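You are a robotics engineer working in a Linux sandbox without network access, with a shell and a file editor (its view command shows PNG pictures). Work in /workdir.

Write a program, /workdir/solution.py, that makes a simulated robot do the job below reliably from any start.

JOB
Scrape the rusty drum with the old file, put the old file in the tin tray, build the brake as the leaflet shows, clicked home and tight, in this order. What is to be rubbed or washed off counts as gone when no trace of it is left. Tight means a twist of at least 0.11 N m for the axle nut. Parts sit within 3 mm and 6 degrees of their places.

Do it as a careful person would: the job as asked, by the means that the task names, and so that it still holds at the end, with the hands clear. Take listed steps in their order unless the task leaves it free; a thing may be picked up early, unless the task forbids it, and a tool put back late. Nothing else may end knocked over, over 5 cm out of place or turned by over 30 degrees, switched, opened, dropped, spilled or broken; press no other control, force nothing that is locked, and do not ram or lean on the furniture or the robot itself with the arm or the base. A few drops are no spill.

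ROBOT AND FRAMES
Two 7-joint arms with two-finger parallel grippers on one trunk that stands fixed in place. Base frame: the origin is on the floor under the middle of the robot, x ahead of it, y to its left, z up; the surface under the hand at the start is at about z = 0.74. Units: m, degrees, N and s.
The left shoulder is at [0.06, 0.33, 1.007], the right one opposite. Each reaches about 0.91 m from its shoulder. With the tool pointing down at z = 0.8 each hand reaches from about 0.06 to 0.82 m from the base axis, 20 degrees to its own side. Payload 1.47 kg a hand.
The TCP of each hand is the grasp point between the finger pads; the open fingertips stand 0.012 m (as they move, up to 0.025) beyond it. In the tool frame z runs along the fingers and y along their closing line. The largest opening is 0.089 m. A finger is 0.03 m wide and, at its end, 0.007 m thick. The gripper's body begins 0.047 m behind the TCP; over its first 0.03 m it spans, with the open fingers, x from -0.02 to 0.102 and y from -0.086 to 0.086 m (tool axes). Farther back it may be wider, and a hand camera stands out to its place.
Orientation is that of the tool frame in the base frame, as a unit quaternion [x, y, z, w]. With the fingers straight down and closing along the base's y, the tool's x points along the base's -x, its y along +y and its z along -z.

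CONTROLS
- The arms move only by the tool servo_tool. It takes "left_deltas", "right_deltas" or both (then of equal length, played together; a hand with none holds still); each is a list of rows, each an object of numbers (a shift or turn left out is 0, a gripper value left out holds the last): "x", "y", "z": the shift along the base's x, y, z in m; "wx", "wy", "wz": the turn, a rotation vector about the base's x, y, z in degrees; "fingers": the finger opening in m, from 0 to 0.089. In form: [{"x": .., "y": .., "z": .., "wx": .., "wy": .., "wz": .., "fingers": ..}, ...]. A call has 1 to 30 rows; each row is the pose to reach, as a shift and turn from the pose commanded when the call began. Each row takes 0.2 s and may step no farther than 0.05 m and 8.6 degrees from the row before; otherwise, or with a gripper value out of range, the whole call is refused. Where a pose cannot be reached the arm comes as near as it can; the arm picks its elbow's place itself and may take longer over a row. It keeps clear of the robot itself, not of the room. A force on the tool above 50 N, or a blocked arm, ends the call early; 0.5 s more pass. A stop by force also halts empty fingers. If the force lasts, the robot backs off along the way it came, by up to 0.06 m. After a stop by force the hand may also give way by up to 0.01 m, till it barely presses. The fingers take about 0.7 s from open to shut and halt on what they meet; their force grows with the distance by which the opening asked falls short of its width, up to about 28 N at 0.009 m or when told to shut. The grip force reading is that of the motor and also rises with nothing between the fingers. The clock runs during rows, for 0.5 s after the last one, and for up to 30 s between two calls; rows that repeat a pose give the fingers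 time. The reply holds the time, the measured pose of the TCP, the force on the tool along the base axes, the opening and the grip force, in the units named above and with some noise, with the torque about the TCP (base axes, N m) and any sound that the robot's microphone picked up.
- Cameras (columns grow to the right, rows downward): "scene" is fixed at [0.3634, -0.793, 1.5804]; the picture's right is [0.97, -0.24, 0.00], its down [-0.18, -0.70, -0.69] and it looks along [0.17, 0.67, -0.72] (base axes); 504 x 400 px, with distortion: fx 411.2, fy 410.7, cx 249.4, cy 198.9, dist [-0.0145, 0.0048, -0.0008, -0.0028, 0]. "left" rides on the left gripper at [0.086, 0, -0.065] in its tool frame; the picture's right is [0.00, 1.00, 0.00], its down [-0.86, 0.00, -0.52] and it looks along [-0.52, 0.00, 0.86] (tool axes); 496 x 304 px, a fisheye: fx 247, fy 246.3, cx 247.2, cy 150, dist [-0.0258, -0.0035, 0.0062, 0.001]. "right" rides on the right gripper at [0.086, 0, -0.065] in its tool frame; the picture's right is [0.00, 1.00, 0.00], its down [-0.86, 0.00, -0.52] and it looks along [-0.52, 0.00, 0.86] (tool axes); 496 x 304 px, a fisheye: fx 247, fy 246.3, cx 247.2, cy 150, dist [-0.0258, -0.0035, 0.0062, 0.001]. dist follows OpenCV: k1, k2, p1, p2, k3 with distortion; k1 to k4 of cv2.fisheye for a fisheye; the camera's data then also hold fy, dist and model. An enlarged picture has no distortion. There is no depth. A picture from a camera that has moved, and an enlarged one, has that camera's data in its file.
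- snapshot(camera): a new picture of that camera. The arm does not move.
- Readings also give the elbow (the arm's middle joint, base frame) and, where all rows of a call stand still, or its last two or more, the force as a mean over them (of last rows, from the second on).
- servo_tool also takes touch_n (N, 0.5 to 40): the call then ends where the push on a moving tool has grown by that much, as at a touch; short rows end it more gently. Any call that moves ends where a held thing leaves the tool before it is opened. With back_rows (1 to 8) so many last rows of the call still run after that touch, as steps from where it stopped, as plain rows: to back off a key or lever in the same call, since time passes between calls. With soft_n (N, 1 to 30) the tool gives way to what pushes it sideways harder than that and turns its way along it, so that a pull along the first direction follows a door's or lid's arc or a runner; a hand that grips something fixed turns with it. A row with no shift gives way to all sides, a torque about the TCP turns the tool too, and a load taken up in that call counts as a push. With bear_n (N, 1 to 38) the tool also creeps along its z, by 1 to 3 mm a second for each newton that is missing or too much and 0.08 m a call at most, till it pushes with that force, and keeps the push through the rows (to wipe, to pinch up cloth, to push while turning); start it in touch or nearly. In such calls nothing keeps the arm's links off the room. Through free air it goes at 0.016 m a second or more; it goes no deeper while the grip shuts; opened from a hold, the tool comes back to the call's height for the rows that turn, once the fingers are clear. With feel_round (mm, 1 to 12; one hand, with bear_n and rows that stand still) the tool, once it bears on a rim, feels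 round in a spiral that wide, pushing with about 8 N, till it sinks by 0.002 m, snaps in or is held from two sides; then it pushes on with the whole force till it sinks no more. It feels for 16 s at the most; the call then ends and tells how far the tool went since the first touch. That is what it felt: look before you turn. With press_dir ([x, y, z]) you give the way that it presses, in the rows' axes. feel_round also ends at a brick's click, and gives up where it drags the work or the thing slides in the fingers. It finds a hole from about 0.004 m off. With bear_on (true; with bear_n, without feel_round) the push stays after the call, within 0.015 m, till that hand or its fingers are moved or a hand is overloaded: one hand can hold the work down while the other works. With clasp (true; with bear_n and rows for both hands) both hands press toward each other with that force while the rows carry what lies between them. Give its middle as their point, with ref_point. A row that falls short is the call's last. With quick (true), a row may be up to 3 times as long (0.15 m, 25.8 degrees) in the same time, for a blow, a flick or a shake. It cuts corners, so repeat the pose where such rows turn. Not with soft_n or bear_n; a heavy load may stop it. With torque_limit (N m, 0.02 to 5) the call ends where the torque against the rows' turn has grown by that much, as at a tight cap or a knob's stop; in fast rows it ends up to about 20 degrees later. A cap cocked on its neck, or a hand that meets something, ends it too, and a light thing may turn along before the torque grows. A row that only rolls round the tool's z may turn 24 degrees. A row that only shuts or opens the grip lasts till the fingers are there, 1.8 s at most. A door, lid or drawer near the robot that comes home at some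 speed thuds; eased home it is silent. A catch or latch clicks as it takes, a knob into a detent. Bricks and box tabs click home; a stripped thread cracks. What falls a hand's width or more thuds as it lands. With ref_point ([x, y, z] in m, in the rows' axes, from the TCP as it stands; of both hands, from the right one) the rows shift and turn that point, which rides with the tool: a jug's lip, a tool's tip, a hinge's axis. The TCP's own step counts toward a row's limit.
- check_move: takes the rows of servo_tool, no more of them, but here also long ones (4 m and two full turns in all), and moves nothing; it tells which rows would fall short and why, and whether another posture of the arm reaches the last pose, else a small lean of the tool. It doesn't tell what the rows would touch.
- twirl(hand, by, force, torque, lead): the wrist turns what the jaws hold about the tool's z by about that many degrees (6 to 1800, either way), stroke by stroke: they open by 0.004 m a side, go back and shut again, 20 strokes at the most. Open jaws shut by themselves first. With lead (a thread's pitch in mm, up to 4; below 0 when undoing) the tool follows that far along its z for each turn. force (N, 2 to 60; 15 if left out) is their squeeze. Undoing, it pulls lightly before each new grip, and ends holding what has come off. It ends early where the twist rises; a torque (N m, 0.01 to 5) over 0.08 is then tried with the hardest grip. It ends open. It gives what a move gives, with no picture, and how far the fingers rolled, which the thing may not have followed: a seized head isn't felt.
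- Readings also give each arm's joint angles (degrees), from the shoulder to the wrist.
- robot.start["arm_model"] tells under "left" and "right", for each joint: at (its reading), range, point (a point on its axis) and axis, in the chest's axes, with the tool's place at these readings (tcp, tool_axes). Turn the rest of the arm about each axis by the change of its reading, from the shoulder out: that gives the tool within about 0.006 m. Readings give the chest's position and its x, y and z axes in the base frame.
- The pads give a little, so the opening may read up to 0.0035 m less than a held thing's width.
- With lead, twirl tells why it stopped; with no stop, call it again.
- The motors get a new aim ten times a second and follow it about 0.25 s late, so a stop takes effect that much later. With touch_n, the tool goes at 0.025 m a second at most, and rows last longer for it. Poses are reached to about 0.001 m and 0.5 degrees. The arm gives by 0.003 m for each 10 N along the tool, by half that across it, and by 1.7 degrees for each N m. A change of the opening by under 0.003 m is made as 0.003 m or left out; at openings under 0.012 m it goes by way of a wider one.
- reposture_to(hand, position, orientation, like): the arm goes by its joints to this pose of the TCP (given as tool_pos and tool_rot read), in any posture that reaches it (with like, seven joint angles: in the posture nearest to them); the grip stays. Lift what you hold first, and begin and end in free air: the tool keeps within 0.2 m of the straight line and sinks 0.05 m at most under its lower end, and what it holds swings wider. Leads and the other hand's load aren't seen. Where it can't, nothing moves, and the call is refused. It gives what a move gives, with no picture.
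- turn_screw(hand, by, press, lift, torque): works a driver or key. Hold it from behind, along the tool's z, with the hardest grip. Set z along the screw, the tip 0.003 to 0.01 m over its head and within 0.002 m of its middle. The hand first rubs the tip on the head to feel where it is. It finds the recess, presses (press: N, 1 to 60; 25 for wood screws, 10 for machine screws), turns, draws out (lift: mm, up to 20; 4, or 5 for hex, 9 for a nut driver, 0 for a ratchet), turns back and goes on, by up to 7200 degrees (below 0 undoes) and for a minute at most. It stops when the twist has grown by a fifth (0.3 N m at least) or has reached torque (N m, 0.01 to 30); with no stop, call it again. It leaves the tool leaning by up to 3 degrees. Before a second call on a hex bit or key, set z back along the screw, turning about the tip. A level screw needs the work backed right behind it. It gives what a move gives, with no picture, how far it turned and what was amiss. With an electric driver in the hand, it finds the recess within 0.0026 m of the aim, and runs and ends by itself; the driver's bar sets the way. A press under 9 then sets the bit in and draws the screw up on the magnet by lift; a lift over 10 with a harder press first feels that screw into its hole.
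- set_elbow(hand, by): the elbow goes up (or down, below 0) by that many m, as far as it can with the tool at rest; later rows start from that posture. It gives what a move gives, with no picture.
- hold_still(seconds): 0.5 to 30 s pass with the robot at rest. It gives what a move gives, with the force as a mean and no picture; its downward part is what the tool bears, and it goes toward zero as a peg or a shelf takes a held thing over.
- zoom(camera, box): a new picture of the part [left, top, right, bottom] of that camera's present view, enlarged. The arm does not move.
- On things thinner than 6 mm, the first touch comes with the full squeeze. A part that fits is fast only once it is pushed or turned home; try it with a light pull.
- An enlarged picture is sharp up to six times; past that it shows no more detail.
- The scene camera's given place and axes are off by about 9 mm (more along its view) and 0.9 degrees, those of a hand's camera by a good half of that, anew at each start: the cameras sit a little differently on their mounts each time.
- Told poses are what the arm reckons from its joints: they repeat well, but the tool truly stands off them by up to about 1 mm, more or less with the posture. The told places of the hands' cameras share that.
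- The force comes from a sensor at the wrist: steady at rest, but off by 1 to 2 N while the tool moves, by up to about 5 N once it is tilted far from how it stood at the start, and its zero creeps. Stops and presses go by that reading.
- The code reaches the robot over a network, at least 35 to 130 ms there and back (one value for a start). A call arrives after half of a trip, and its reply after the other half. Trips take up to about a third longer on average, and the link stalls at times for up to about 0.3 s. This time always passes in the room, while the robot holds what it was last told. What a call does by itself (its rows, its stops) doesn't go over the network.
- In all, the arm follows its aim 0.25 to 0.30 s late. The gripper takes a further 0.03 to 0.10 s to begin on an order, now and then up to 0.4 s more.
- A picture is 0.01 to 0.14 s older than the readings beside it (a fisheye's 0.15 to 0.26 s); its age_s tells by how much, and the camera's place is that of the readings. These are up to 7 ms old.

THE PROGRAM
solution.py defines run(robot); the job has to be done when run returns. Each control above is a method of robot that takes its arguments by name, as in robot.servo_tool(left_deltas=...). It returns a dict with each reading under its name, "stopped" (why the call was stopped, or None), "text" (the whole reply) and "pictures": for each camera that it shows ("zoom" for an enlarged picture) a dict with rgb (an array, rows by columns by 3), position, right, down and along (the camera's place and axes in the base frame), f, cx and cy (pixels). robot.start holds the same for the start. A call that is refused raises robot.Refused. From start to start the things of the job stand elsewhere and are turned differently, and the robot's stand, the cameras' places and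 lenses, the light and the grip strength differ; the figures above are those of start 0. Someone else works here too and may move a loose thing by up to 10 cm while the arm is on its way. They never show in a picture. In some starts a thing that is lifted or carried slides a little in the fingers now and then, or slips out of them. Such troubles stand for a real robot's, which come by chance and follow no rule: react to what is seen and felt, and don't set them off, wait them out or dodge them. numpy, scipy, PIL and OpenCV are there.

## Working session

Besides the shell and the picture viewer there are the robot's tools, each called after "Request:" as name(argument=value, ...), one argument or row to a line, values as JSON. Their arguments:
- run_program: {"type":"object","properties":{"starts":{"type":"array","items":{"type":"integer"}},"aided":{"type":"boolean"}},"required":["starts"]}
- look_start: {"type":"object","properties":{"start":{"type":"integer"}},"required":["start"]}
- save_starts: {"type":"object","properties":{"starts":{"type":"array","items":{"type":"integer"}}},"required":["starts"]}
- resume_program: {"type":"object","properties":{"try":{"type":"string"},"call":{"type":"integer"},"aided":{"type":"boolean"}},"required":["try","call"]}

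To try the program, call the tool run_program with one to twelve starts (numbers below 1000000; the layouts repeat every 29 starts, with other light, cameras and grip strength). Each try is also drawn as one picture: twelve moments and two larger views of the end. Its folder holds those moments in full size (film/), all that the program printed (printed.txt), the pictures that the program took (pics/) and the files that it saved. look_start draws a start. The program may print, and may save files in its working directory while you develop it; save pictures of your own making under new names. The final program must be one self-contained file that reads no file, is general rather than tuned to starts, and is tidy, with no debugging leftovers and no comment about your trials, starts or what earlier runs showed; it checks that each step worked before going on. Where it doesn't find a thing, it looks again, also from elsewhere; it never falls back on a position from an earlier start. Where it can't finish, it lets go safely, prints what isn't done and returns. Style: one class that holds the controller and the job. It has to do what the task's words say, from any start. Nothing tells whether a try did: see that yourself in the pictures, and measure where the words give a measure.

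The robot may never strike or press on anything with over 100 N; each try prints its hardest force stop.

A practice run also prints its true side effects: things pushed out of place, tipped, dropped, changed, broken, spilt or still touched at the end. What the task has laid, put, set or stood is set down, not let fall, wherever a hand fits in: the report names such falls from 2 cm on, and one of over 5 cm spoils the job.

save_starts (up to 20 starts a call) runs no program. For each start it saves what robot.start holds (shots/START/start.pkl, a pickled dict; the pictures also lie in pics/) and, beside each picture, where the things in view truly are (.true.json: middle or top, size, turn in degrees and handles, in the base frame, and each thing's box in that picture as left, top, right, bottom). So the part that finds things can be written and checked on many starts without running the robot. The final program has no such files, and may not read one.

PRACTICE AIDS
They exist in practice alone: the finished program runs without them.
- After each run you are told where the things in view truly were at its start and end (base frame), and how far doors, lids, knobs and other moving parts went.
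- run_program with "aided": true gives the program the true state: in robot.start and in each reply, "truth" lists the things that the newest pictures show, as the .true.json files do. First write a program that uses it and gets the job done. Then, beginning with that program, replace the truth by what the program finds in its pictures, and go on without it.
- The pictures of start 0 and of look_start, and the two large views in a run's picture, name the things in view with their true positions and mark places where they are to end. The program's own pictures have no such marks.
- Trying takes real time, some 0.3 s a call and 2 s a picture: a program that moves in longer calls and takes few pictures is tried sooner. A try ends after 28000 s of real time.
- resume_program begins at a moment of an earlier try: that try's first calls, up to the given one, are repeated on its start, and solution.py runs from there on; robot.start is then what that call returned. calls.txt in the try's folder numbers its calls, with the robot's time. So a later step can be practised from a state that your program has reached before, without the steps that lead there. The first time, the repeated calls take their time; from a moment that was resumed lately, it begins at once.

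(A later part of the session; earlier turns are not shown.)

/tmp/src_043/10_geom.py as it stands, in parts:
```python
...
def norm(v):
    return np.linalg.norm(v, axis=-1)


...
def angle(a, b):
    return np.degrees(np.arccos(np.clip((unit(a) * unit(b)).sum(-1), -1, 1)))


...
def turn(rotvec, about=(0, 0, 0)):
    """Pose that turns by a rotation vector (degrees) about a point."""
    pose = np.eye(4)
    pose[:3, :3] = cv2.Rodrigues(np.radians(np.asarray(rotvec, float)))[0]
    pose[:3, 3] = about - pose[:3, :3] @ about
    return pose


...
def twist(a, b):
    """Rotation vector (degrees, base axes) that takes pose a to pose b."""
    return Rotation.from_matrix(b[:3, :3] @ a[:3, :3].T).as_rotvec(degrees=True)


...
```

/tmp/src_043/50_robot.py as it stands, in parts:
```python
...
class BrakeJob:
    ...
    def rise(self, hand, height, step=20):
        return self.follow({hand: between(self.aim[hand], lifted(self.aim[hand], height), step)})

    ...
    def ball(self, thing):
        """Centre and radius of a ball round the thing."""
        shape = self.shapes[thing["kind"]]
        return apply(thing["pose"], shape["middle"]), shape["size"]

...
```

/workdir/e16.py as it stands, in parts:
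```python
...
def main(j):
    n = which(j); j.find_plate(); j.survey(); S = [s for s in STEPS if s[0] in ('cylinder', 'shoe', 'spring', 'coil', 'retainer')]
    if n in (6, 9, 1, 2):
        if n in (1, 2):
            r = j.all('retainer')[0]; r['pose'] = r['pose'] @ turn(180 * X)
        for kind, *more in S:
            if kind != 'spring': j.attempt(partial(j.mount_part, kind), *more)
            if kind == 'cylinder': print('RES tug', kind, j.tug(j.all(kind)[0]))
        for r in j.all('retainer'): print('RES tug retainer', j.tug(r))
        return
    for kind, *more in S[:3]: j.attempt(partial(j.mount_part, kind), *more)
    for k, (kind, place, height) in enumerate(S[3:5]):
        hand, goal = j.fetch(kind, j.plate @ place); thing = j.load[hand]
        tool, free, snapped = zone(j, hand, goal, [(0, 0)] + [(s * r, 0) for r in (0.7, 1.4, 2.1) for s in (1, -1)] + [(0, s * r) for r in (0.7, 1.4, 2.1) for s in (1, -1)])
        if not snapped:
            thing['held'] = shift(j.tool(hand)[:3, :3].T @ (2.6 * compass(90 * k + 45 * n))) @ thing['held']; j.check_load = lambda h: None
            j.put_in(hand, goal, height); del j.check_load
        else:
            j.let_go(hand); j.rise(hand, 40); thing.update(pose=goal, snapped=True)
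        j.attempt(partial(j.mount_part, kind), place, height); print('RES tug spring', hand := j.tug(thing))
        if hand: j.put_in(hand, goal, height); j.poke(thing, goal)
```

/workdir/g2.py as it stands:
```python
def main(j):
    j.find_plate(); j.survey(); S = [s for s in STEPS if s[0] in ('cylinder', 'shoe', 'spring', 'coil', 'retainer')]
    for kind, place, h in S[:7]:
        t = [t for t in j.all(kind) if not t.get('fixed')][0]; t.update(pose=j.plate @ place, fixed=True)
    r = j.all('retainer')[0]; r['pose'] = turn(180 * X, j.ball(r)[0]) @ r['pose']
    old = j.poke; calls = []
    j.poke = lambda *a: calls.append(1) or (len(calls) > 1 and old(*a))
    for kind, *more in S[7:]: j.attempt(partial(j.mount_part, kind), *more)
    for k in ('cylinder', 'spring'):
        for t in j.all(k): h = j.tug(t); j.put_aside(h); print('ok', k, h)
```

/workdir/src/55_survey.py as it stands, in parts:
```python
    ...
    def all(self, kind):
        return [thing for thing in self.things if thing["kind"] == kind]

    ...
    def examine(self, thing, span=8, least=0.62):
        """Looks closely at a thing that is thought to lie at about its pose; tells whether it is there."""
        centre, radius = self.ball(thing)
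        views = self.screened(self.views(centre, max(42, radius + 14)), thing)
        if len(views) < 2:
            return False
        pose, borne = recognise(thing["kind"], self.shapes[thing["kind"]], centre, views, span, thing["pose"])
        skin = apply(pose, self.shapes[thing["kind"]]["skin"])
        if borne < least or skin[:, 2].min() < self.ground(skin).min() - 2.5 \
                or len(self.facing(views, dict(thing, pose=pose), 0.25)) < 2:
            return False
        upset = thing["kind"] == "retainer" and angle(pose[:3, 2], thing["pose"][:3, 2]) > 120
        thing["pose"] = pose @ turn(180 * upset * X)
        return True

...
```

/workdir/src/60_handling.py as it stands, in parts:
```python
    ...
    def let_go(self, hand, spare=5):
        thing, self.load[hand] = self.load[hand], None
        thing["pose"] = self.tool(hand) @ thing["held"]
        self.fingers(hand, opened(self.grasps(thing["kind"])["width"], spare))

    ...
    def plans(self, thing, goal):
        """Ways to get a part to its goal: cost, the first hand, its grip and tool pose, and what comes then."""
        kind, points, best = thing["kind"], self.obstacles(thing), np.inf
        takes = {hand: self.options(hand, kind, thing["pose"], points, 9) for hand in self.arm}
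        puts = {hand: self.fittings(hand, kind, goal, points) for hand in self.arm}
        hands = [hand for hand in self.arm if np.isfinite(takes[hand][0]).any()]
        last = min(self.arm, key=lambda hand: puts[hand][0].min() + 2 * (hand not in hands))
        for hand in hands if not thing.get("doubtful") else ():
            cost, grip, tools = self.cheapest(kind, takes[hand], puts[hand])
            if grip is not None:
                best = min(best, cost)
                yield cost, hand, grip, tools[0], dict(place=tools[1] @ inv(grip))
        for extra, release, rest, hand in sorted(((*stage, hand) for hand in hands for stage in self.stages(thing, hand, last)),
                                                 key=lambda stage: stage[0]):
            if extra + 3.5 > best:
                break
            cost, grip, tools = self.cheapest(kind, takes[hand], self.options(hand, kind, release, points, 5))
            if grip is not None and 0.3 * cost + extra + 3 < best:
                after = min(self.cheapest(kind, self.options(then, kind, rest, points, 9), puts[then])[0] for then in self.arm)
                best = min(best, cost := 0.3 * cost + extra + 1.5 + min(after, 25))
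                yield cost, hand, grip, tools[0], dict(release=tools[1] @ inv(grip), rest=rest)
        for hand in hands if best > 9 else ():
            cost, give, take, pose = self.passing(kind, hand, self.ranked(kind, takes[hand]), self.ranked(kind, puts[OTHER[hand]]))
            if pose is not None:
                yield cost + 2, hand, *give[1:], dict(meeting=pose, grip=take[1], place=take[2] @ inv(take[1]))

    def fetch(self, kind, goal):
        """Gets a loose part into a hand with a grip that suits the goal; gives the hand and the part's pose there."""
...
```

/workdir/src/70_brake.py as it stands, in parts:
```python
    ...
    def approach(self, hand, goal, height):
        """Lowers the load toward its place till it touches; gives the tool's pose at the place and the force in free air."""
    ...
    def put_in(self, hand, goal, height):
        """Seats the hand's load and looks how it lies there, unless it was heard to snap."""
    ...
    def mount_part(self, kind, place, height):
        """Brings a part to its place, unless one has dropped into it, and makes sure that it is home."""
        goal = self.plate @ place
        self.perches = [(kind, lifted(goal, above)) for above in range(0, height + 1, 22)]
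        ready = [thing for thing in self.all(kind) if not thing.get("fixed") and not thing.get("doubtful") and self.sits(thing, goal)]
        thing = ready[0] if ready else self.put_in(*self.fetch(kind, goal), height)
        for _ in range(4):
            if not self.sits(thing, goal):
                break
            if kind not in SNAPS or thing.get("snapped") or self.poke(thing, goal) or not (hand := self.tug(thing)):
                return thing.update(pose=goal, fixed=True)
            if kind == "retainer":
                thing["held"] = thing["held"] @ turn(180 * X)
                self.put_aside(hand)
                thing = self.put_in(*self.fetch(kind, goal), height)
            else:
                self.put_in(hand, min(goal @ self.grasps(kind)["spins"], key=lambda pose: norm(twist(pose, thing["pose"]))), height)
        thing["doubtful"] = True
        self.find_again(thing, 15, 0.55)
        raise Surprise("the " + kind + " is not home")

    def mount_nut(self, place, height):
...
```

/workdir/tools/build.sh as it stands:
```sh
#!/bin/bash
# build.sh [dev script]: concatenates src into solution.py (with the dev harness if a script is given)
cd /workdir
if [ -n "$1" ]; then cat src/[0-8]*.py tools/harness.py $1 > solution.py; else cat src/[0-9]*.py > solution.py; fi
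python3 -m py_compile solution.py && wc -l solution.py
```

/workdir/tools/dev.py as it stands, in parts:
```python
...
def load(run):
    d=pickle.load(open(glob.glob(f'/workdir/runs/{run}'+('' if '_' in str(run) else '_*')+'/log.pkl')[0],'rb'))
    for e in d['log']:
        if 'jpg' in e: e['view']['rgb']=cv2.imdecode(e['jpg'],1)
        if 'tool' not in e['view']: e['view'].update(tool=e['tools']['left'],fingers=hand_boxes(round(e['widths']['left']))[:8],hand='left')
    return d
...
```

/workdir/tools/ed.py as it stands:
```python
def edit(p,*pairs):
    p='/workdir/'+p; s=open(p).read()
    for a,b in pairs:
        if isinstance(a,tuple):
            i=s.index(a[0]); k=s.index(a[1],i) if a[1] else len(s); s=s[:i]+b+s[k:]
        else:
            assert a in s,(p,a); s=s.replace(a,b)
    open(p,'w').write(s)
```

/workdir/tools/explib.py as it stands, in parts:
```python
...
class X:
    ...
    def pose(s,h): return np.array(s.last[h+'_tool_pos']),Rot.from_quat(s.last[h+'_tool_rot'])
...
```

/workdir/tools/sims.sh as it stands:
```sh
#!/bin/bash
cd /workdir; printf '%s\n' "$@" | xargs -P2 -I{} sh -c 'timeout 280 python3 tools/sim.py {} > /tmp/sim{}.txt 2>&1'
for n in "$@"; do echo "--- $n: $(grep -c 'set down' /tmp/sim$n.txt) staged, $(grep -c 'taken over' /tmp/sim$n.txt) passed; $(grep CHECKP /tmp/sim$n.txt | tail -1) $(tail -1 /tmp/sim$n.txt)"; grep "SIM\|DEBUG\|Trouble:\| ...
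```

```bash
cd /workdir && python3 - <<'E'
exec(open('/workdir/tools/ed.py').read())
edit('src/55_survey.py',('''thing["kind"] == "retainer" and angle(''','''thing["kind"] == "retainer" and pose[2, 2] < 0.7 and angle('''))
edit('src/60_handling.py',('for hand in hands if best > 9 else ():','for hand in hands if best > 9 and self.shapes[kind]["size"] > 18 else ():'))
edit('src/70_brake.py',
 (('''            if kind == "retainer":
                thing["held"]''','''        thing["doubtful"] = True
        self.find_again'''),'''            self.put_in(hand, min(goal @ self.grasps(kind)["spins"], key=lambda pose: norm(twist(pose, thing["pose"]))), height)
            if kind == "retainer" and not thing["snapped"]:
                thing.update(pose=thing["pose"] @ turn(180 * X), doubtful=True)
                thing = self.put_in(*self.fetch(kind, goal), height)
'''))
edit('g2.py',("    r = j.all('retainer')[0]; r['pose'] = turn(180 * X, j.ball(r)[0]) @ r['pose']\n",""),("len(calls) > 1 and","len(calls) in (2, 4) and"))
E
sed -i 's/timeout 280 python3 /timeout 280 python3 -u /' tools/sims.sh
tools/build.sh g2.py && tools/sims.sh 1 2 6 9 ; grep -v 'posture\|press\|touch\|unloaded' /tmp/sim9.txt | cut -c1-90
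```

```text
2449 solution.py
--- 1: 4 staged, 0 passed; == CHECKPOINT 1retainer call 91 t116 cpu 65
sol.Trouble: the cylinder cannot be taken where it sits
--- 2: 4 staged, 0 passed; == CHECKPOINT 1retainer call 83 t95 cpu 52
sol.Trouble: the cylinder cannot be taken where it sits
--- 6: 4 staged, 0 passed; == CHECKPOINT 1retainer call 92 t119 cpu 65
sol.Trouble: the cylinder cannot be taken where it sits
--- 9: 4 staged, 0 passed; == CHECKPOINT 1retainer call 89 t107 cpu 57
sol.Trouble: the cylinder cannot be taken where it sits
== CHECKPOINT 0retainer call 0 t0
#7 t10 picked retainer lean 0 left [677.  501.  778.2] F [0. 0. 0.] w 16.0
#23 t29 picked retainer lean 10 left [664.2 156.3 855.8] F [0. 0. 0.] w 16.0
   tugged retainer left
#49 t58 picked retainer lean 20 left [664.2 143.9 850. ] F [0. 0. 0.] w 16.0
#66 t81 set down left [529.1 291.5 832.4] F [0. 0. 0.] w 25.0
#73 t89 picked retainer lean 0 left [589.  346.  766.2] F [0. 0. 0.] w 16.0
   poked retainer True
== CHECKPOINT 1retainer call 89 t107
#96 t116 picked retainer lean 10 left [557.9 238.4 769.4] F [0. 0. 0.] w 16.0
#114 t141 set down left [549.8 240.4 842.6] F [0. 0. 0.] w 25.0
#120 t149 picked retainer lean 0 left [564.2 250.9 766.2] F [0. 0. 0.] w 16.0
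#136 t168 picked retainer lean 10 left [664.2  25.5 855.8] F [0. 0. 0.] w 16.0
   tugged retainer left
#162 t197 picked retainer lean 20 left [664.2  37.9 850. ] F [0. 0. 0.] w 16.0
#178 t217 set down left [529.1 291.5 832.4] F [0. 0. 0.] w 25.0
#185 t226 picked retainer lean 10 left [557.9 238.4 769.4] F [0. 0. 0.] w 16.0
#203 t251 set down left [549.8 240.4 842.6] F [0. 0. 0.] w 25.0
#209 t258 picked retainer lean 0 left [564.2 250.9 766.2] F [0. 0. 0.] w 16.0
   poked retainer True
Traceback (most recent call last):
  File "/workdir/solution.py", line 2430, in run
    try: main(j)
  File "/workdir/solution.py", line 2449, in main
    for t in j.all(k): h = j.tug(t); j.put_aside(h); print('ok', k, h)
  File "/workdir/solution.py", line 2368, in new
    first = len(LOG); r = old(j, *a, **k); after(j, r, first, *a, **k); return r
  File "/workdir/solution.py", line 2183, in tug
    hand, free = self.retake(thing)
  File "/workdir/solution.py", line 2175, in retake
    raise Trouble("the " + kind + " cannot be taken where it sits")
sol.Trouble: the cylinder cannot be taken where it sits

cpu 57
```

```bash
cd /workdir && python3 - <<'E'
exec(open('/workdir/tools/ed.py').read())
edit('e16.py',(("        if n in (1, 2):\n            r =","        for kind, *more in S:"),''),
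("            if kind != 'spring': j.attempt","""            if kind == 'retainer' and n in (1, 2) and more[0][1, 3] * (n - 1.5) > 0:
                hand, goal = j.fetch(kind, j.plate @ more[0]); r = j.load[hand]; j.approach(hand, goal, 10); j.let_go(hand); j.rise(hand, 40)
                r.update(pose=goal @ turn(180 * X), doubtful=True); others = [o for o in j.all(kind) if o is not r and not o.get('fixed')]
                for o in others: o['fixed'] = True
                j.put_in(*j.fetch(kind, goal), 10)
                for o in others: o['fixed'] = False
            if kind != 'spring': j.attempt"""))
E
tools/build.sh e16.py
```

```text
2477 solution.py
```

Request:
run_program(
  starts=[6,9,1,2,3,5,12,0],
)

```text
start 6: the program ran to its end; ended at 2180 s after 1479 calls; force stops 1, the hardest at 50 N; side effects: none; picture: runs/044_start6/film.png
truly, at the start (base frame, m): old file middle [0.284, 0.041, 0.752], turned -104.0 degrees; rusty drum middle [0.553, -0.202, 0.776], turned 130.0 degrees; tray top [0.334, -0.31, 0.744], turned -86.0 degrees; new brake shoe middle [0.398, 0.224, 0.755], turned 95.0 degrees; hold-down spring middle [0.523, 0.168, 0.747], turned -53.0 degrees; wheel bearing middle [0.494, 0.485, 0.758], turned 73.0 degrees; new brake shoe middle [0.669, 0.275, 0.755], turned 158.0 degrees; hold-down spring middle [0.406, 0.133, 0.747], turned 161.0 degrees; wheel bearing middle [0.556, 0.418, 0.758], turned -98.0 degrees; bearing spacer middle [0.503, 0.384, 0.772], turned 83.0 degrees; wheel cylinder middle [0.726, 0.482, 0.751], turned -45.0 degrees; return spring middle [0.322, 0.322, 0.757], turned -154.0 degrees; spring retainer middle [0.312, 0.422, 0.747], turned -68.0 degrees; return spring middle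 [0.534, 0.256, 0.745], turned 81.0 degrees; spring retainer middle [0.471, 0.298, 0.744], turned 19.0 degrees; axle nut middle [0.374, 0.491, 0.758], turned -122.0 degrees
truly, at the end (base frame, m): old file middle [0.284, 0.041, 0.752], turned -104.0 degrees; rusty drum middle [0.553, -0.202, 0.776], turned 130.0 degrees; tray top [0.334, -0.31, 0.744], turned -86.0 degrees; new brake shoe middle [0.513, 0.097, 0.815], turned 90.0 degrees; hold-down spring middle [0.525, 0.125, 0.747], turned 37.0 degrees; wheel bearing middle [0.494, 0.485, 0.758], turned 73.0 degrees; new brake shoe middle [0.513, -0.017, 0.815], turned -90.0 degrees; hold-down spring middle [0.406, 0.133, 0.747], turned 161.0 degrees; wheel bearing middle [0.556, 0.418, 0.758], turned -98.0 degrees; bearing spacer middle [0.603, 0.372, 0.772], turned 82.0 degrees; wheel cylinder middle [0.579, 0.04, 0.814], turned 90.0 degrees; return spring middle [0.322, 0.322, 0.757], turned -154.0 degrees; spring retainer middle [0.312, 0.422, 0.747], turned -68.0 degrees; return spring middle [0.534, 0.256, 0.745], turned 81.0 degrees; spring retainer middle [0.471, 0.298, 0.744], turned 19.0 degrees; axle nut middle [0.374, 0.491, 0.758], turned -122.0 degrees
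Looking again: a thing slipped out of the fingers
Looking again: a thing slipped out of the fingers
Looking again: the cylinder is not where it was
Looking again: the cylinder is not where it was
Looking again: a thing slipped out of the fingers
Looking again: not found: coil
Looking again: not found: coil
Looking again: not found: coil
Looking again: not found: coil
Looking again: not found: coil
['== CHECKPOINT 3coil call 693 t1081'] t
    raise Trouble("it went wrong too often")
<run_path>.Trouble: it went wrong too often

start 9: the program ran to its end; ended at 1048 s after 729 calls; force stops 0; side effects: none; picture: runs/044_start9/film.png
truly, at the start (base frame, m): old file middle [0.447, 0.072, 0.752], turned -98.0 degrees; rusty drum middle [0.742, -0.137, 0.776], turned -73.0 degrees; tray top [0.464, -0.232, 0.744], turned -81.0 degrees; new brake shoe middle [0.558, 0.256, 0.755], turned 154.0 degrees; wheel bearing middle [0.431, 0.457, 0.746], turned 96.0 degrees; new brake shoe middle [0.835, 0.215, 0.755], turned -3.0 degrees; wheel bearing middle [0.436, 0.384, 0.746], turned 74.0 degrees; bearing spacer middle [0.673, 0.265, 0.76], turned -101.0 degrees; wheel cylinder middle [0.633, 0.553, 0.763], turned -86.0 degrees; return spring middle [0.443, 0.559, 0.745], turned -79.0 degrees; spring retainer middle [0.589, 0.346, 0.744], turned -64.0 degrees; return spring middle [0.75, 0.38, 0.757], turned -100.0 degrees; spring retainer middle [0.677, 0.501, 0.756], turned 110.0 degrees; axle nut middle [0.656, 0.441, 0.758], turned 27.0 degrees; grease cap middle [0.836, 0.39, 0.764], turned 48.0 degrees; tin tray middle [0.464, -0.232, 0.75], turned -81.0 degrees
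truly, at the end (base frame, m): old file middle [0.447, 0.072, 0.752], turned -98.0 degrees; rusty drum middle [0.742, -0.137, 0.776], turned -73.0 degrees; tray top [0.464, -0.232, 0.744], turned -81.0 degrees; new brake shoe middle [0.663, 0.148, 0.815], turned 90.0 degrees; hold-down spring middle [0.663, 0.02, 0.823], turned 53.0 degrees; wheel bearing middle [0.431, 0.457, 0.746], turned 96.0 degrees; new brake shoe middle [0.663, 0.032, 0.815], turned -91.0 degrees; wheel bearing middle [0.436, 0.384, 0.746], turned 74.0 degrees; bearing spacer middle [0.673, 0.265, 0.76], turned -101.0 degrees; wheel cylinder middle [0.729, 0.09, 0.814], turned 89.0 degrees; return spring middle [0.443, 0.559, 0.745], turned -79.0 degrees; spring retainer middle [0.663, 0.021, 0.835], turned 172.0 degrees; return spring middle [0.75, 0.38, 0.757], turned -100.0 degrees; spring retainer middle [0.663, 0.159, 0.835], turned 83.0 degrees; axle nut middle [0.656, 0.441, 0.758], turned 27.0 degrees; grease cap middle [0.892, 0.383, 0.758], turned 51.0 degrees

['== CHECKPOINT 6retainer call 499 t740'] RES tug retainer None

start 1: the program ran to its end; ended at 889 s after 495 calls; force stops 0; side effects: none; picture: runs/044_start1/film.png
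truly, at the start (base frame, m): old file middle [0.397, 0.05, 0.752], turned -84.0 degrees; rusty drum middle [0.701, -0.163, 0.776], turned 14.0 degrees; tray top [0.458, -0.284, 0.744], turned -110.0 degrees; new brake shoe middle [0.519, 0.182, 0.755], turned 82.0 degrees; hold-down spring middle [0.41, 0.524, 0.747], turned 24.0 degrees; wheel bearing middle [0.837, 0.438, 0.746], turned 131.0 degrees; new brake shoe middle [0.753, 0.195, 0.755], turned 2.0 degrees; wheel bearing middle [0.573, 0.439, 0.758], turned -156.0 degrees; bearing spacer middle [0.724, 0.412, 0.772], turned 139.0 degrees; wheel cylinder middle [0.687, 0.3, 0.753], turned 21.0 degrees; return spring middle [0.546, 0.382, 0.757], turned 180.0 degrees; spring retainer middle [0.459, 0.39, 0.756], turned 99.0 degrees; return spring middle [0.37, 0.352, 0.745], turned -31.0 degrees; spring retainer middle [0.359, 0.453, 0.744], turned 177.0 degrees; axle nut middle [0.812, 0.32, 0.746], turned -47.0 degrees; grease cap middle [0.643, 0.588, 0.758], turned -93.0 degrees
truly, at the end (base frame, m): old file middle [0.397, 0.05, 0.752], turned -84.0 degrees; rusty drum middle [0.701, -0.163, 0.776], turned 14.0 degrees; tray top [0.458, -0.284, 0.744], turned -110.0 degrees; new brake shoe middle [0.519, 0.182, 0.755], turned 82.0 degrees; hold-down spring middle [0.41, 0.524, 0.747], turned 24.0 degrees; wheel bearing middle [0.837, 0.438, 0.746], turned 131.0 degrees; new brake shoe middle [0.753, 0.195, 0.755], turned 2.0 degrees; wheel bearing middle [0.573, 0.439, 0.758], turned -156.0 degrees; bearing spacer middle [0.724, 0.412, 0.772], turned 139.0 degrees; wheel cylinder middle [0.606, 0.152, 0.751], turned 90.0 degrees; return spring middle [0.546, 0.382, 0.757], turned 180.0 degrees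; spring retainer middle [0.459, 0.39, 0.756], turned 99.0 degrees; return spring middle [0.37, 0.352, 0.745], turned -31.0 degrees; spring retainer middle [0.359, 0.453, 0.744], turned 177.0 degrees; axle nut middle [0.812, 0.32, 0.746], turned -47.0 degrees; grease cap middle [0.643, 0.588, 0.758], turned -93.0 degrees
Looking again: a thing slipped out of the fingers
Looking again: the cylinder cannot be reached
Looking again: the cylinder cannot be reached
Looking again: the cylinder cannot be reached
Looking again: the cylinder cannot be reached
Looking again: the cylinder cannot be reached
['== CHECKPOINT 0cylinder call 173 t321'] t
    raise Trouble("it went wrong too often")
<run_path>.Trouble: it went wrong too often

start 2: the program ran to its end; ended at 715 s after 455 calls; force stops 0; side effects: none; picture: runs/044_start2/film.png
truly, at the start (base frame, m): old file middle [0.319, -0.046, 0.752], turned 90.0 degrees; rusty drum middle [0.642, -0.411, 0.776], turned 126.0 degrees; tray top [0.414, -0.415, 0.744], turned -79.0 degrees; new brake shoe middle [0.341, 0.178, 0.755], turned -158.0 degrees; wheel bearing middle [0.836, 0.368, 0.746], turned -113.0 degrees; new brake shoe middle [0.615, 0.116, 0.755], turned -134.0 degrees; wheel bearing middle [0.468, 0.238, 0.758], turned -169.0 degrees; bearing spacer middle [0.477, 0.346, 0.772], turned -134.0 degrees; wheel cylinder middle [0.656, 0.352, 0.763], turned 2.0 degrees; return spring middle [0.463, 0.102, 0.745], turned -136.0 degrees; spring retainer middle [0.408, 0.446, 0.744], turned 113.0 degrees; return spring middle [0.34, 0.397, 0.745], turned -118.0 degrees; spring retainer middle [0.743, 0.096, 0.744], turned 94.0 degrees; axle nut middle [0.585, 0.319, 0.758],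 turned -44.0 degrees; grease cap middle [0.503, 0.462, 0.758], turned -14.0 degrees
truly, at the end (base frame, m): old file middle [0.319, -0.046, 0.752], turned 90.0 degrees; rusty drum middle [0.642, -0.411, 0.776], turned 126.0 degrees; tray top [0.414, -0.415, 0.744], turned -79.0 degrees; new brake shoe middle [0.563, -0.003, 0.815], turned 90.0 degrees; hold-down spring middle [0.564, -0.13, 0.823], turned -162.0 degrees; wheel bearing middle [0.836, 0.368, 0.746], turned -113.0 degrees; new brake shoe middle [0.563, -0.118, 0.815], turned -90.0 degrees; hold-down spring middle [0.563, 0.009, 0.823], turned 49.0 degrees; wheel bearing middle [0.468, 0.238, 0.758], turned -169.0 degrees; bearing spacer middle [0.477, 0.346, 0.772], turned -134.0 degrees; wheel cylinder middle [0.629, -0.06, 0.814], turned 90.0 degrees; return spring middle [0.463, 0.102, 0.745], turned -136.0 degrees; spring retainer middle [0.478, -0.135, 0.748], turned 136.0 degrees; return spring middle [0.34, 0.397, 0.745], turned -118.0 degrees; spring retainer middle [0.743, 0.096, 0.744], turned 94.0 degrees; axle nut middle [0.585, 0.319, 0.758], turned -44.0 degrees

['== CHECKPOINT 4coil call 358 t565'] thing slipped out of the fingers")
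<run_path>.Surprise: a thing slipped out of the fingers

start 3: the program ran to its end; ended at 1195 s after 841 calls; force stops 0; side effects: none; picture: runs/044_start3/film.png
truly, at the start (base frame, m): old file middle [0.419, -0.082, 0.752], turned -91.0 degrees; rusty drum middle [0.641, -0.351, 0.776], turned -70.0 degrees; tray top [0.396, -0.396, 0.744], turned -86.0 degrees; new brake shoe middle [0.53, 0.115, 0.755], turned 101.0 degrees; hold-down spring middle [0.699, 0.461, 0.747], turned 116.0 degrees; wheel bearing middle [0.545, 0.471, 0.746], turned 101.0 degrees; new brake shoe middle [0.711, 0.093, 0.755], turned 90.0 degrees; wheel bearing middle [0.762, 0.014, 0.746], turned -173.0 degrees; bearing spacer middle [0.65, 0.309, 0.772], turned -116.0 degrees; wheel cylinder middle [0.549, 0.281, 0.763], turned -135.0 degrees; return spring middle [0.381, 0.233, 0.745], turned 48.0 degrees; spring retainer middle [0.629, 0.474, 0.744], turned 156.0 degrees; return spring middle [0.688, 0.378, 0.757], turned -3.0 degrees; spring retainer middle [0.605, 0.227, 0.756], turned -26.0 degrees; axle nut middle [0.507, 0.207, 0.746], turned 14.0 degrees; grease cap middle [0.684, 0.243, 0.77], turned -84.0 degrees
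truly, at the end (base frame, m): old file middle [0.419, -0.082, 0.752], turned -91.0 degrees; rusty drum middle [0.641, -0.351, 0.776], turned -70.0 degrees; tray top [0.396, -0.396, 0.744], turned -86.0 degrees; new brake shoe middle [0.614, -0.002, 0.815], turned 91.0 degrees; hold-down spring middle [0.699, 0.461, 0.747], turned 116.0 degrees; wheel bearing middle [0.583, 0.562, 0.746], turned 99.0 degrees; new brake shoe middle [0.614, -0.117, 0.815], turned -89.0 degrees; hold-down spring middle [0.685, 0.031, 0.747], turned 88.0 degrees; wheel bearing middle [0.762, 0.014, 0.746], turned -173.0 degrees; bearing spacer middle [0.65, 0.309, 0.772], turned -116.0 degrees; wheel cylinder middle [0.679, -0.06, 0.814], turned 90.0 degrees; return spring middle [0.653, -0.06, 0.817], turned 90.0 degrees; spring retainer middle [0.629, 0.474, 0.744], turned 156.0 degrees; return spring middle [0.573, -0.06, 0.817], turned 90.0 degrees; spring retainer middle [0.605, 0.227, 0.756], turned -26.0 degrees; axle nut middle [0.507, 0.207, 0.746], turned 14.0 degrees

['== CHECKPOINT 4spring call 801 t1136'] RES tug spring None

start 5: the program ran to its end; ended at 714 s after 437 calls; force stops 0; side effects: none; picture: runs/044_start5/film.png
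truly, at the start (base frame, m): old file middle [0.412, -0.131, 0.752], turned -81.0 degrees; rusty drum middle [0.644, -0.377, 0.776], turned -20.0 degrees; tray top [0.411, -0.459, 0.744], turned -97.0 degrees; new brake shoe middle [0.402, 0.119, 0.755], turned -146.0 degrees; hold-down spring middle [0.785, 0.366, 0.747], turned 120.0 degrees; wheel bearing middle [0.642, 0.478, 0.746], turned 153.0 degrees; new brake shoe middle [0.755, 0.016, 0.755], turned -154.0 degrees; hold-down spring middle [0.575, 0.407, 0.747], turned 118.0 degrees; wheel bearing middle [0.637, 0.336, 0.758], turned 167.0 degrees; bearing spacer middle [0.424, 0.279, 0.772], turned -117.0 degrees; wheel cylinder middle [0.603, 0.252, 0.763], turned -58.0 degrees; return spring middle [0.704, 0.206, 0.757], turned 13.0 degrees; spring retainer middle [0.368, 0.263, 0.744], turned -23.0 degrees; return spring middle [0.75, 0.278, 0.757], turned 179.0 degrees; spring retainer middle [0.48, 0.276, 0.756], turned -111.0 degrees; axle nut middle [0.695, 0.353, 0.758], turned 180.0 degrees
truly, at the end (base frame, m): old file middle [0.412, -0.131, 0.752], turned -81.0 degrees; rusty drum middle [0.644, -0.377, 0.776], turned -20.0 degrees; tray top [0.411, -0.459, 0.744], turned -97.0 degrees; new brake shoe middle [0.613, -0.053, 0.815], turned 91.0 degrees; hold-down spring middle [0.785, 0.366, 0.747], turned 120.0 degrees; wheel bearing middle [0.642, 0.478, 0.746], turned 153.0 degrees; new brake shoe middle [0.613, -0.168, 0.815], turned -91.0 degrees; hold-down spring middle [0.575, 0.407, 0.747], turned 118.0 degrees; wheel bearing middle [0.637, 0.336, 0.758], turned 167.0 degrees; bearing spacer middle [0.424, 0.279, 0.772], turned -117.0 degrees; wheel cylinder middle [0.679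, -0.11, 0.814], turned 90.0 degrees; return spring middle [0.654, -0.103, 0.818], turned 105.0 degrees; spring retainer middle [0.368, 0.263, 0.744], turned -23.0 degrees; return spring middle [0.75, 0.278, 0.757], turned 179.0 degrees; spring retainer middle [0.48, 0.276, 0.756], turned -111.0 degrees; axle nut middle [0.695, 0.353, 0.758], turned 180.0 degrees

['== CHECKPOINT 2shoe call 284 t497'] thing slipped out of the fingers")
<run_path>.Surprise: a thing slipped out of the fingers

start 12: the program ran to its end; ended at 1391 s after 940 calls; force stops 0; side effects: none; picture: runs/044_start12/film.png
truly, at the start (base frame, m): old file middle [0.315, 0.045, 0.752], turned -85.0 degrees; rusty drum middle [0.554, -0.203, 0.776], turned 11.0 degrees; tray top [0.348, -0.262, 0.744], turned -95.0 degrees; new brake shoe middle [0.39, 0.22, 0.755], turned -179.0 degrees; hold-down spring middle [0.422, 0.414, 0.759], turned 55.0 degrees; wheel bearing middle [0.728, 0.315, 0.746], turned 92.0 degrees; new brake shoe middle [0.659, 0.08, 0.755], turned 176.0 degrees; hold-down spring middle [0.503, 0.448, 0.759], turned 83.0 degrees; wheel bearing middle [0.619, 0.593, 0.746], turned 67.0 degrees; bearing spacer middle [0.549, 0.381, 0.772], turned 156.0 degrees; wheel cylinder middle [0.49, 0.577, 0.751], turned -164.0 degrees; return spring middle [0.341, 0.371, 0.757], turned 51.0 degrees; spring retainer middle [0.476, 0.224, 0.744], turned -145.0 degrees; return spring middle [0.439, 0.505, 0.757], turned -103.0 degrees; spring retainer middle [0.266, 0.308, 0.744], turned 166.0 degrees; axle nut middle [0.26, 0.389, 0.746], turned 113.0 degrees
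truly, at the end (base frame, m): old file middle [0.315, 0.045, 0.752], turned -85.0 degrees; rusty drum middle [0.554, -0.203, 0.776], turned 11.0 degrees; tray top [0.348, -0.262, 0.744], turned -95.0 degrees; new brake shoe middle [0.513, 0.098, 0.815], turned 90.0 degrees; hold-down spring middle [0.422, 0.414, 0.759], turned 55.0 degrees; wheel bearing middle [0.728, 0.315, 0.746], turned 92.0 degrees; new brake shoe middle [0.512, -0.017, 0.815], turned -90.0 degrees; hold-down spring middle [0.503, 0.448, 0.759], turned 83.0 degrees; wheel bearing middle [0.619, 0.593, 0.746], turned 67.0 degrees; bearing spacer middle [0.456, 0.366, 0.772], turned 156.0 degrees; wheel cylinder middle [0.579, 0.04, 0.814], turned 90.0 degrees; return spring middle [0.553, 0.04, 0.817], turned -89.0 degrees; spring retainer middle [0.476, 0.224, 0.744], turned -145.0 degrees; return spring middle [0.473, 0.04, 0.817], turned -90.0 degrees; spring retainer middle [0.266, 0.308, 0.744], turned 166.0 degrees; axle nut middle [0.26, 0.389, 0.746], turned 113.0 degrees
Looking again: a thing slipped out of the fingers
['== CHECKPOINT 4spring call 905 t1341'] RES tug spring None

start 0: the program ran to its end; ended at 1168 s after 810 calls; force stops 0; side effects: none; picture: runs/044_start0/film.png
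truly, at the start (base frame, m): old file middle [0.381, 0.027, 0.752], turned 93.0 degrees; rusty drum middle [0.646, -0.298, 0.776], turned -160.0 degrees; tray top [0.452, -0.317, 0.744], turned -91.0 degrees; new brake shoe middle [0.519, 0.121, 0.755], turned 91.0 degrees; hold-down spring middle [0.382, 0.384, 0.747], turned 152.0 degrees; wheel bearing middle [0.719, 0.141, 0.746], turned -75.0 degrees; new brake shoe middle [0.864, 0.411, 0.755], turned -9.0 degrees; wheel bearing middle [0.748, 0.273, 0.758], turned 2.0 degrees; bearing spacer middle [0.554, 0.305, 0.772], turned 59.0 degrees; wheel cylinder middle [0.383, 0.226, 0.751], turned -105.0 degrees; return spring middle [0.625, 0.371, 0.757], turned 177.0 degrees; spring retainer middle [0.818, 0.184, 0.744], turned 71.0 degrees; return spring middle [0.607, 0.473, 0.751], turned 124.0 degrees; axle nut middle [0.701, 0.071, 0.746], turned 26.0 degrees; grease cap middle [0.541, 0.197, 0.764], turned 92.0 degrees; tin tray middle [0.452, -0.317, 0.75], turned -91.0 degrees
truly, at the end (base frame, m): old file middle [0.381, 0.027, 0.752], turned 93.0 degrees; rusty drum middle [0.646, -0.298, 0.776], turned -160.0 degrees; tray top [0.452, -0.317, 0.744], turned -91.0 degrees; new brake shoe middle [0.612, -0.003, 0.815], turned 90.0 degrees; hold-down spring middle [0.382, 0.384, 0.747], turned 152.0 degrees; wheel bearing middle [0.719, 0.141, 0.746], turned -75.0 degrees; new brake shoe middle [0.613, -0.118, 0.815], turned -89.0 degrees; wheel bearing middle [0.748, 0.273, 0.758], turned 2.0 degrees; bearing spacer middle [0.554, 0.305, 0.772], turned 59.0 degrees; wheel cylinder middle [0.679, -0.06, 0.814], turned 90.0 degrees; return spring middle [0.653, -0.06, 0.817], turned -91.0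 degrees; spring retainer middle [0.818, 0.184, 0.744], turned 71.0 degrees; return spring middle [0.573, -0.06, 0.817], turned -90.0 degrees; axle nut middle [0.701, 0.071, 0.746], turned 26.0 degrees; grease cap middle [0.541, 0.197, 0.764], turned 92.0 degrees; tin tray middle [0.452, -0.317, 0.75], turned -91.0 degrees

['== CHECKPOINT 4spring call 714 t1036'] RES tug spring None
```

```bash
cd /workdir
for s in 3 12 0 5; do echo == $s; grep 'RES\|snap\|Looking' runs/044_start$s/detail.txt | sed 's/RES zone //' | cut -c1-70 | tr -s ' ' | paste -sd'|' | cut -c1-1900; done
```

```text
== 3
 #303 servo: heard: snap|(0, 0) [ 0.1 -0.4 2.3] [ 0.1 -0.5 1.9] |(0.7, 0) [ 0.4 -0.7 2.2] [ 0.3 -0.7 1.9] |(-0.7, 0) [-0.1 -0.5 2.4] [ 0.1 -0.7 1.8] |(1.4, 0) [ 0.7 -0.7 2.2] [ 0.5 -0.6 2. ] |(-1.4, 0) [-1. -1.1 1.8] [-1.1 -1. 1.5] |(2.1, 0) [2.1 0.1 9.3] [ 0.4 -0.8 1.8] |(-2.1, 0) [-0.2 -0.7 1.9] [-0.4 -0.8 1.5] |(0, 0.7) [ 0.2 -0.8 2. ] [ 0.1 -0.8 1.7] |(0, -0.7) [ 0.2 -0.7 1.9] [ 0.2 -0.7 1.7] |(0, 1.4) [0.5 2.2 9.1] [-1.6 1.2 1.6] |(0, -1.4) [ 0.4 -0.6 1.9] [ 0.3 -0.5 1.6] |(0, 2.1) [-0. 2.1 0.2] [-0.1 2. 0.1] |(0, -2.1) [ 0.3 -0.9 1.7] [-0.2 -1. 1.5] | #604 servo: heard: snap|RES tug spring None|(0, 0) [0.2 0.1 2.5] [-0.1 0.2 2.2] |(0.7, 0) [ 0.3 -0. 2.4] [0.2 0.1 2.2] |(-0.7, 0) [-0. 0.4 2.6] [-0.1 0.4 2.4] |(1.4, 0) [0.6 0.4 2.6] [0.4 0.5 2.4] |(-1.4, 0) [-0.5 0.2 2.6] [-0.5 0.2 2.4] |(2.1, 0) [0.6 0.1 2.2] [0.6 0.2 2.1] |(-2.1, 0) [-0.6 -0.3 2.5] [-0.5 -0.3 2.2] |(0, 0.7) [0.5 0.3 2.2] [0.4 0.3 2. ] |(0, -0.7) [ 0.2 -0.3 2.1] [ 0.3 -0. 2. ] |(0, 1.4) [0.1 0.2 3.9] [-0.1 0.3 1.9] |(0, -1.4) [-0.1 -0.3 3.4] [-0. -0.5 2.2] |(0, 2.1) [0.6 0.1 2.1] [0.6 0.3 1.9] |(0, -2.1) [ 0.1 -0.5 2. ] [-0.1 -0.6 1.9] | #814 servo: heard: snap|RES tug spring None
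== 12
 #338 servo: heard: snap|Looking again: a thing slipped out of the fingers|(0, 0) [ 0.6 -0. -1.9] [ 0.3 -0. -2.8] |(0.7, 0) [ 0.6 -0. -2.6] [ 1. 0.4 -2.8] |(-0.7, 0) [ 0.2 -0. -2.5] [ 0.3 0.4 -2.9] |(1.4, 0) [ 0.9 0.1 -2.5] [ 1. 0.4 -2.7] |(-1.4, 0) [-1.8 0.4 -2.7] [-2.1 0.3 -2.8] |(2.1, 0) [ 1.2 0.1 -2.8] [ 1.2 0.1 -3. ] |(-2.1, 0) [-2.3 -0.5 -3.7] [-1.6 -0. -3.1] |(0, 0.7) [ 0.5 0.7 -2.6] [ 0.2 0.6 -2.9] |(0, -0.7) [ 0.3 -0.1 -2.7] [ 0.3 -0.2 -2.9] |(0, 1.4) [ 0.5 0.7 -0.9] [ 0.5 0.6 -3.1] |(0, -1.4) [ 0.7 -0. -1.2] [ 0.3 -0. -3.2] |(0, 2.1) [ 0.1 0.8 -1.9] [ 0. 0.7 -3.1] |(0, -2.1) [-0.5 -2.6 -3.3] [-0.4 -2.3 -4.6] | #715 servo: heard: snap|RES tug spring None|(0, 0) [ 0.3 -1. 3.7] [ 0.5 -0.8 1.4] |(0.7, 0) [ 0.7 -1. 2.8] [ 0.6 -1. 1.5] |(-0.7, 0) [ 0.1 -0.9 3.2] [ 0.2 -0.9 1.4] |(1.4, 0) [1.3 0.4 9.4] [1.5 0.2 8.3] |(-1.4, 0) [-1.7 -0.6 8.8] [-2.9 -1.3 1.7] |(2.1, 0) [2.1 0.2 9.4] [2. 0. 8.3] |(-2.1, 0) [-2.6 0.9 9. ] [-3.2 -1. 3.2] |(0, 0.7) [ 0.5 -0.9 3.2] [ 0.8 -1.1 1.6] |(0, -0.7) [ 0.6 -1. 2.5] [ 0.7 -1.2 1.6] |(0, 1.4) [0.8 1.3 2.4] [0.6 1.5 1.5] |(0, -1.4) [ 0.5 -1.9 3. ] [ 0.3 -2.1 1.2] |(0, 2.1) [-0.1 1.8 0.4] [-0. 1.8 -0.1] |(0, -2.1) [-0. -1.7 1.8] [ 0.1 -1.6 1.5] | #917 servo: heard: snap|RES tug spring None
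== 0
 #240 servo: heard: snap|(0, 0) [0.1 0.2 1.9] [0.1 0.3 1.8] |(0.7, 0) [ 0.2 -0.3 1.9] [ 0.1 -0.3 1.8] |(-0.7, 0) [-0.3 -0.1 1.9] [-0.1 -0.2 1.8] |(1.4, 0) [0.2 0.3 1.9] [0.3 0.4 1.8] |(-1.4, 0) [-0.2 0.4 2.2] [-0.1 0.3 1.9] |(2.1, 0) [-0.2 0.2 2. ] [0.2 0.4 1.7] |(-2.1, 0) [-2.3 0.2 8.5] [-3.6 -0.4 0.4] |(0, 0.7) [0.4 0.5 1.7] [0.4 0.4 1.6] |(0, -0.7) [ 0.1 -0.3 1.7] [ 0.1 -0.3 1.5] |(0, 1.4) [0.1 0.4 2.9] [0.3 0.2 1.9] |(0, -1.4) [-0.5 0.2 2.3] [-0.3 0.5 1.5] |(0, 2.1) [-0.4 2.4 9.1] [-0.4 0.3 1.5] |(0, -2.1) [ 0.2 -2.5 8.9] [-1.1 -2.6 3.1] | #518 servo: heard: snap|RES tug spring None|(0, 0) [ 0.2 -0.5 9.7] [ 0.1 -0.4 9.6] |(0.7, 0) [ 0.7 -0.4 9.6] [ 0.9 -0.4 9.6] |(-0.7, 0) [-0.6 0.1 4.5] [-0.4 0.4 2.6] |(1.4, 0) [2.5 0. 2.6] [ 2.2 -0.3 2.4] |(-1.4, 0) [-0.9 0.4 4.4] [-1. 0.2 2.3] |(2.1, 0) [2.7 0.1 2.6] [ 2.6 -0.1 2.5] |(-2.1, 0) [-2.7 -0.3 9.5] [-3.6 -1.1 4.6] |(0, 0.7) [0.2 0.3 4.6] [0.1 0.3 2.4] |(0, -0.7) [0.1 0.1 3.5] [0. 0.1 2.1] |(0, 1.4) [-0.1 0.9 2.3] [0. 0.8 2.1] |(0, -1.4) [-0.2 0.1 2.2] [0. 0.1 2.1] |(0, 2.1) [0.2 1. 3.3] [0.1 0.8 2.1] |(0, -2.1) [-0.4 -2.1 2.5] [-0.2 -2.1 2.3] | #786 servo: heard: snap|RES tug spring None
== 5
 #249 servo: heard: snap|(0, 0) [ 0.1 -0.3 2.8] [-0.1 -0.2 2.5] |(0.7, 0) [ 0.2 -0.1 2.7] [ 0. -0.1 2.4] |(-0.7, 0) [-0.6 0.2 2.8] [-0.6 0.4 2.5] |(1.4, 0) [0.4 0.2 2.8] [0.5 0.3 2.6] |(-1.4, 0) [-0.8 0.1 2.9] [-0.8 0.1 2.6] |(2.1, 0) [ 1.9 -0.3 9.9] [ 0. -0.3 3.5] |(-2.1, 0) [-2.4 0.8 4.9] [-1.9 1.2 4.2] |(0, 0.7) [0.7 1.2 4.3] [0.6 1.3 4.1] |(0, -0.7) [ 0.4 -0.5 4.2] [-0.2 -0.7 4.2] |(0, 1.4) [0.4 2.4 4.6] [0.8 2.6 4.4] 
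```

```bash
cd /workdir && awk '/CHECKPOINT 5retainer/{p=1} p' runs/044_start9/detail.txt | grep -v '^ \.\|posture off\|glance' | cut -c1-125 | head -64
```

```text
== CHECKPOINT 5retainer call 470 t704
#481 t718 picked retainer lean 0 left [677.4 503.2 777.8] F [-0.3 -0.1  0.4] w 15.6
   [99] held retainer [ 0.  -0.5  0.5] [-0.1 -0.3 -0. ] q 0.91
#492 t730   touch left off [ 0.  -0.   0.8] [ 0.  -0.5  0.5] F [-0.6  0.1  0.3] w 15.6
#493 t732   press 6 {'upright': np.False_} left off [0.1 0.2 0.6] [-0.  -0.7  0.4] F [-1.3  0.4  6.4] w 15.6
   #494 servo: heard: snap
#494 t734   press 14  left off [ 0.1 -0.  -1.4] [-0.1 -1.2  0.4] F [-3.9  1.3 15.6] w 14.7
#497 t738   unloaded left off [ 0.2 -0.  -1.4] [-0.  -0.8  0.5] F [ 2.2 -0.5  2.7] w 14.7
== CHECKPOINT 6retainer call 499 t740
#510 t754 picked retainer lean 0 left [587.6 346.3 766.7] F [-0.2 -0.2  0.4] w 14.7
   [101] held retainer [ 0.1 -0.4 -0.2] [-0.1 -0.3 -0. ] q 0.95
#521 t768   touch left off [-0.1  0.3 -1.1] [-0.2  0.  -0.2] F [-0.3  0.1  2.8] w 14.7
#522 t770   press 6 {'upright': np.False_} left off [-0.   0.2 -1.1] [-0.3 -0.1 -0.2] F [-1.5  1.4  6.7] w 14.7
#523 t772   press 14  left off [ 0.1  0.1 -1.1] [-0.5 -0.6 -0.2] F [-2.9  2.1 15.5] w 14.7
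#526 t776   unloaded left off [ 0.1  0.1 -1.1] [-0.4 -0.3 -0.2] F [ 0.2 -0.2  3.6] w 14.7
#539 t789   press 8  left off [ 0.4 -0.4 -1. ] [0. 0. 0.] F [-0.1 -0.5  8.9] w 0.0
#540 t791   press 20  left off [ 0.1 -0.2 -1. ] [0. 0. 0.] F [-1.3  0.8 21.2] w 0.0
#541 t794   press 30  left off [ 0.1 -0.3 -1. ] [0. 0. 0.] F [-4.3  2.6 32. ] w 0.0
   poked retainer False
#558 t816 picked retainer lean 20 left [663.3  28.3 854.8] F [-0.3  0.   0.9] w 16.1
   tugged retainer left
   [104] held retainer [-0.1 -0.3  0.2] [-0.  -0.1 -0. ] q 0.89
#579 t840   touch left off [ 0.1 -0.6 -0.5] [ 0.4  0.1 -0.1] F [-0.2  0.2  0.3] w 15.6
#580 t843   press 6 {'upright': np.False_} left off [-0.  -0.5 -0.6] [ 0.2 -0.2 -0.1] F [-0.2  0.4  5.5] w 15.6
#581 t845   press 14  left off [-0.  -0.4 -0.8] [-0.1 -0.7 -0. ] F [-4.9  2.9 15.9] w 15.6
#584 t848   unloaded left off [ 0.1 -0.4 -0.7] [ 0.2 -0.2 -0.1] F [0.2 0.2 4.2] w 15.6
#599 t878 picked retainer lean 20 left [664.5  38.  849.1] F [-0.6  0.   0.6] w 16.1
   [107] held retainer [ 0.2 -0.3 -0. ] [-0.1  0.1  0. ] q 0.82
#617 t902 set down left [529.3 290.9 831.4] F [-0.4  0.2  0.1] w 24.9
#628 t922 picked retainer lean 40 left [562.3 247.5 771. ] F [0.  0.4 0.5] w 14.7
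   [111] held retainer [ 0.3 -0.1 -0.3] [ 0.   1.4 -0.1] q 0.91
#646 t942 set down left [532.5 275.1 835. ] F [0.1 0.1 0.2] w 25.3
#657 t957 picked retainer lean 0 left [568.9 252.1 766.3] F [-0.2  0.3  0.2] w 14.7
   [115] held retainer [-0.8 -0.7 -0.4] [-0.1 -0.6 -0. ] q 0.97
#668 t972   touch left off [-0.3 -0.1  0.8] [ 0.1 -0.1 -0.3] F [0.  0.4 1.2] w 14.7
#669 t974   press 6 {'upright': np.False_} left off [-0.2 -0.1  0.7] [-0.1 -0.4 -0.3] F [-0.1  0.6  5.9] w 14.7
#670 t976   press 14  left off [-0.1 -0.1  0.5] [-0.2 -0.8 -0.3] F [-2.3  2.  15.1] w 14.7
#673 t980   unloaded left off [-0.4 -0.   0.7] [ 0.  -0.3 -0.3] F [0.1 0.2 3.9] w 14.7
#686 t993   press 8  left off [-0.8 -0.   0.8] [0. 0. 0.] F [0.2 0.3 7.8] w 0.0
   #687 servo: heard: snap
#687 t995   press 20  left off [-0.6  0.3 -0.3] [0. 0. 0.] F [-2.3  2.6 20.6] w 0.0
   poked retainer True
#702 t1014 picked retainer lean 10 left [663.6 156.  854.8] F [-2.1  0.3  0.8] w 16.1
   tugged retainer None
RES tug retainer None
#722 t1039 picked retainer lean 10 left [663.9  25.  854.7] F [-2.5  0.6  0.5] w 15.6
   tugged retainer None
RES tug retainer None
```

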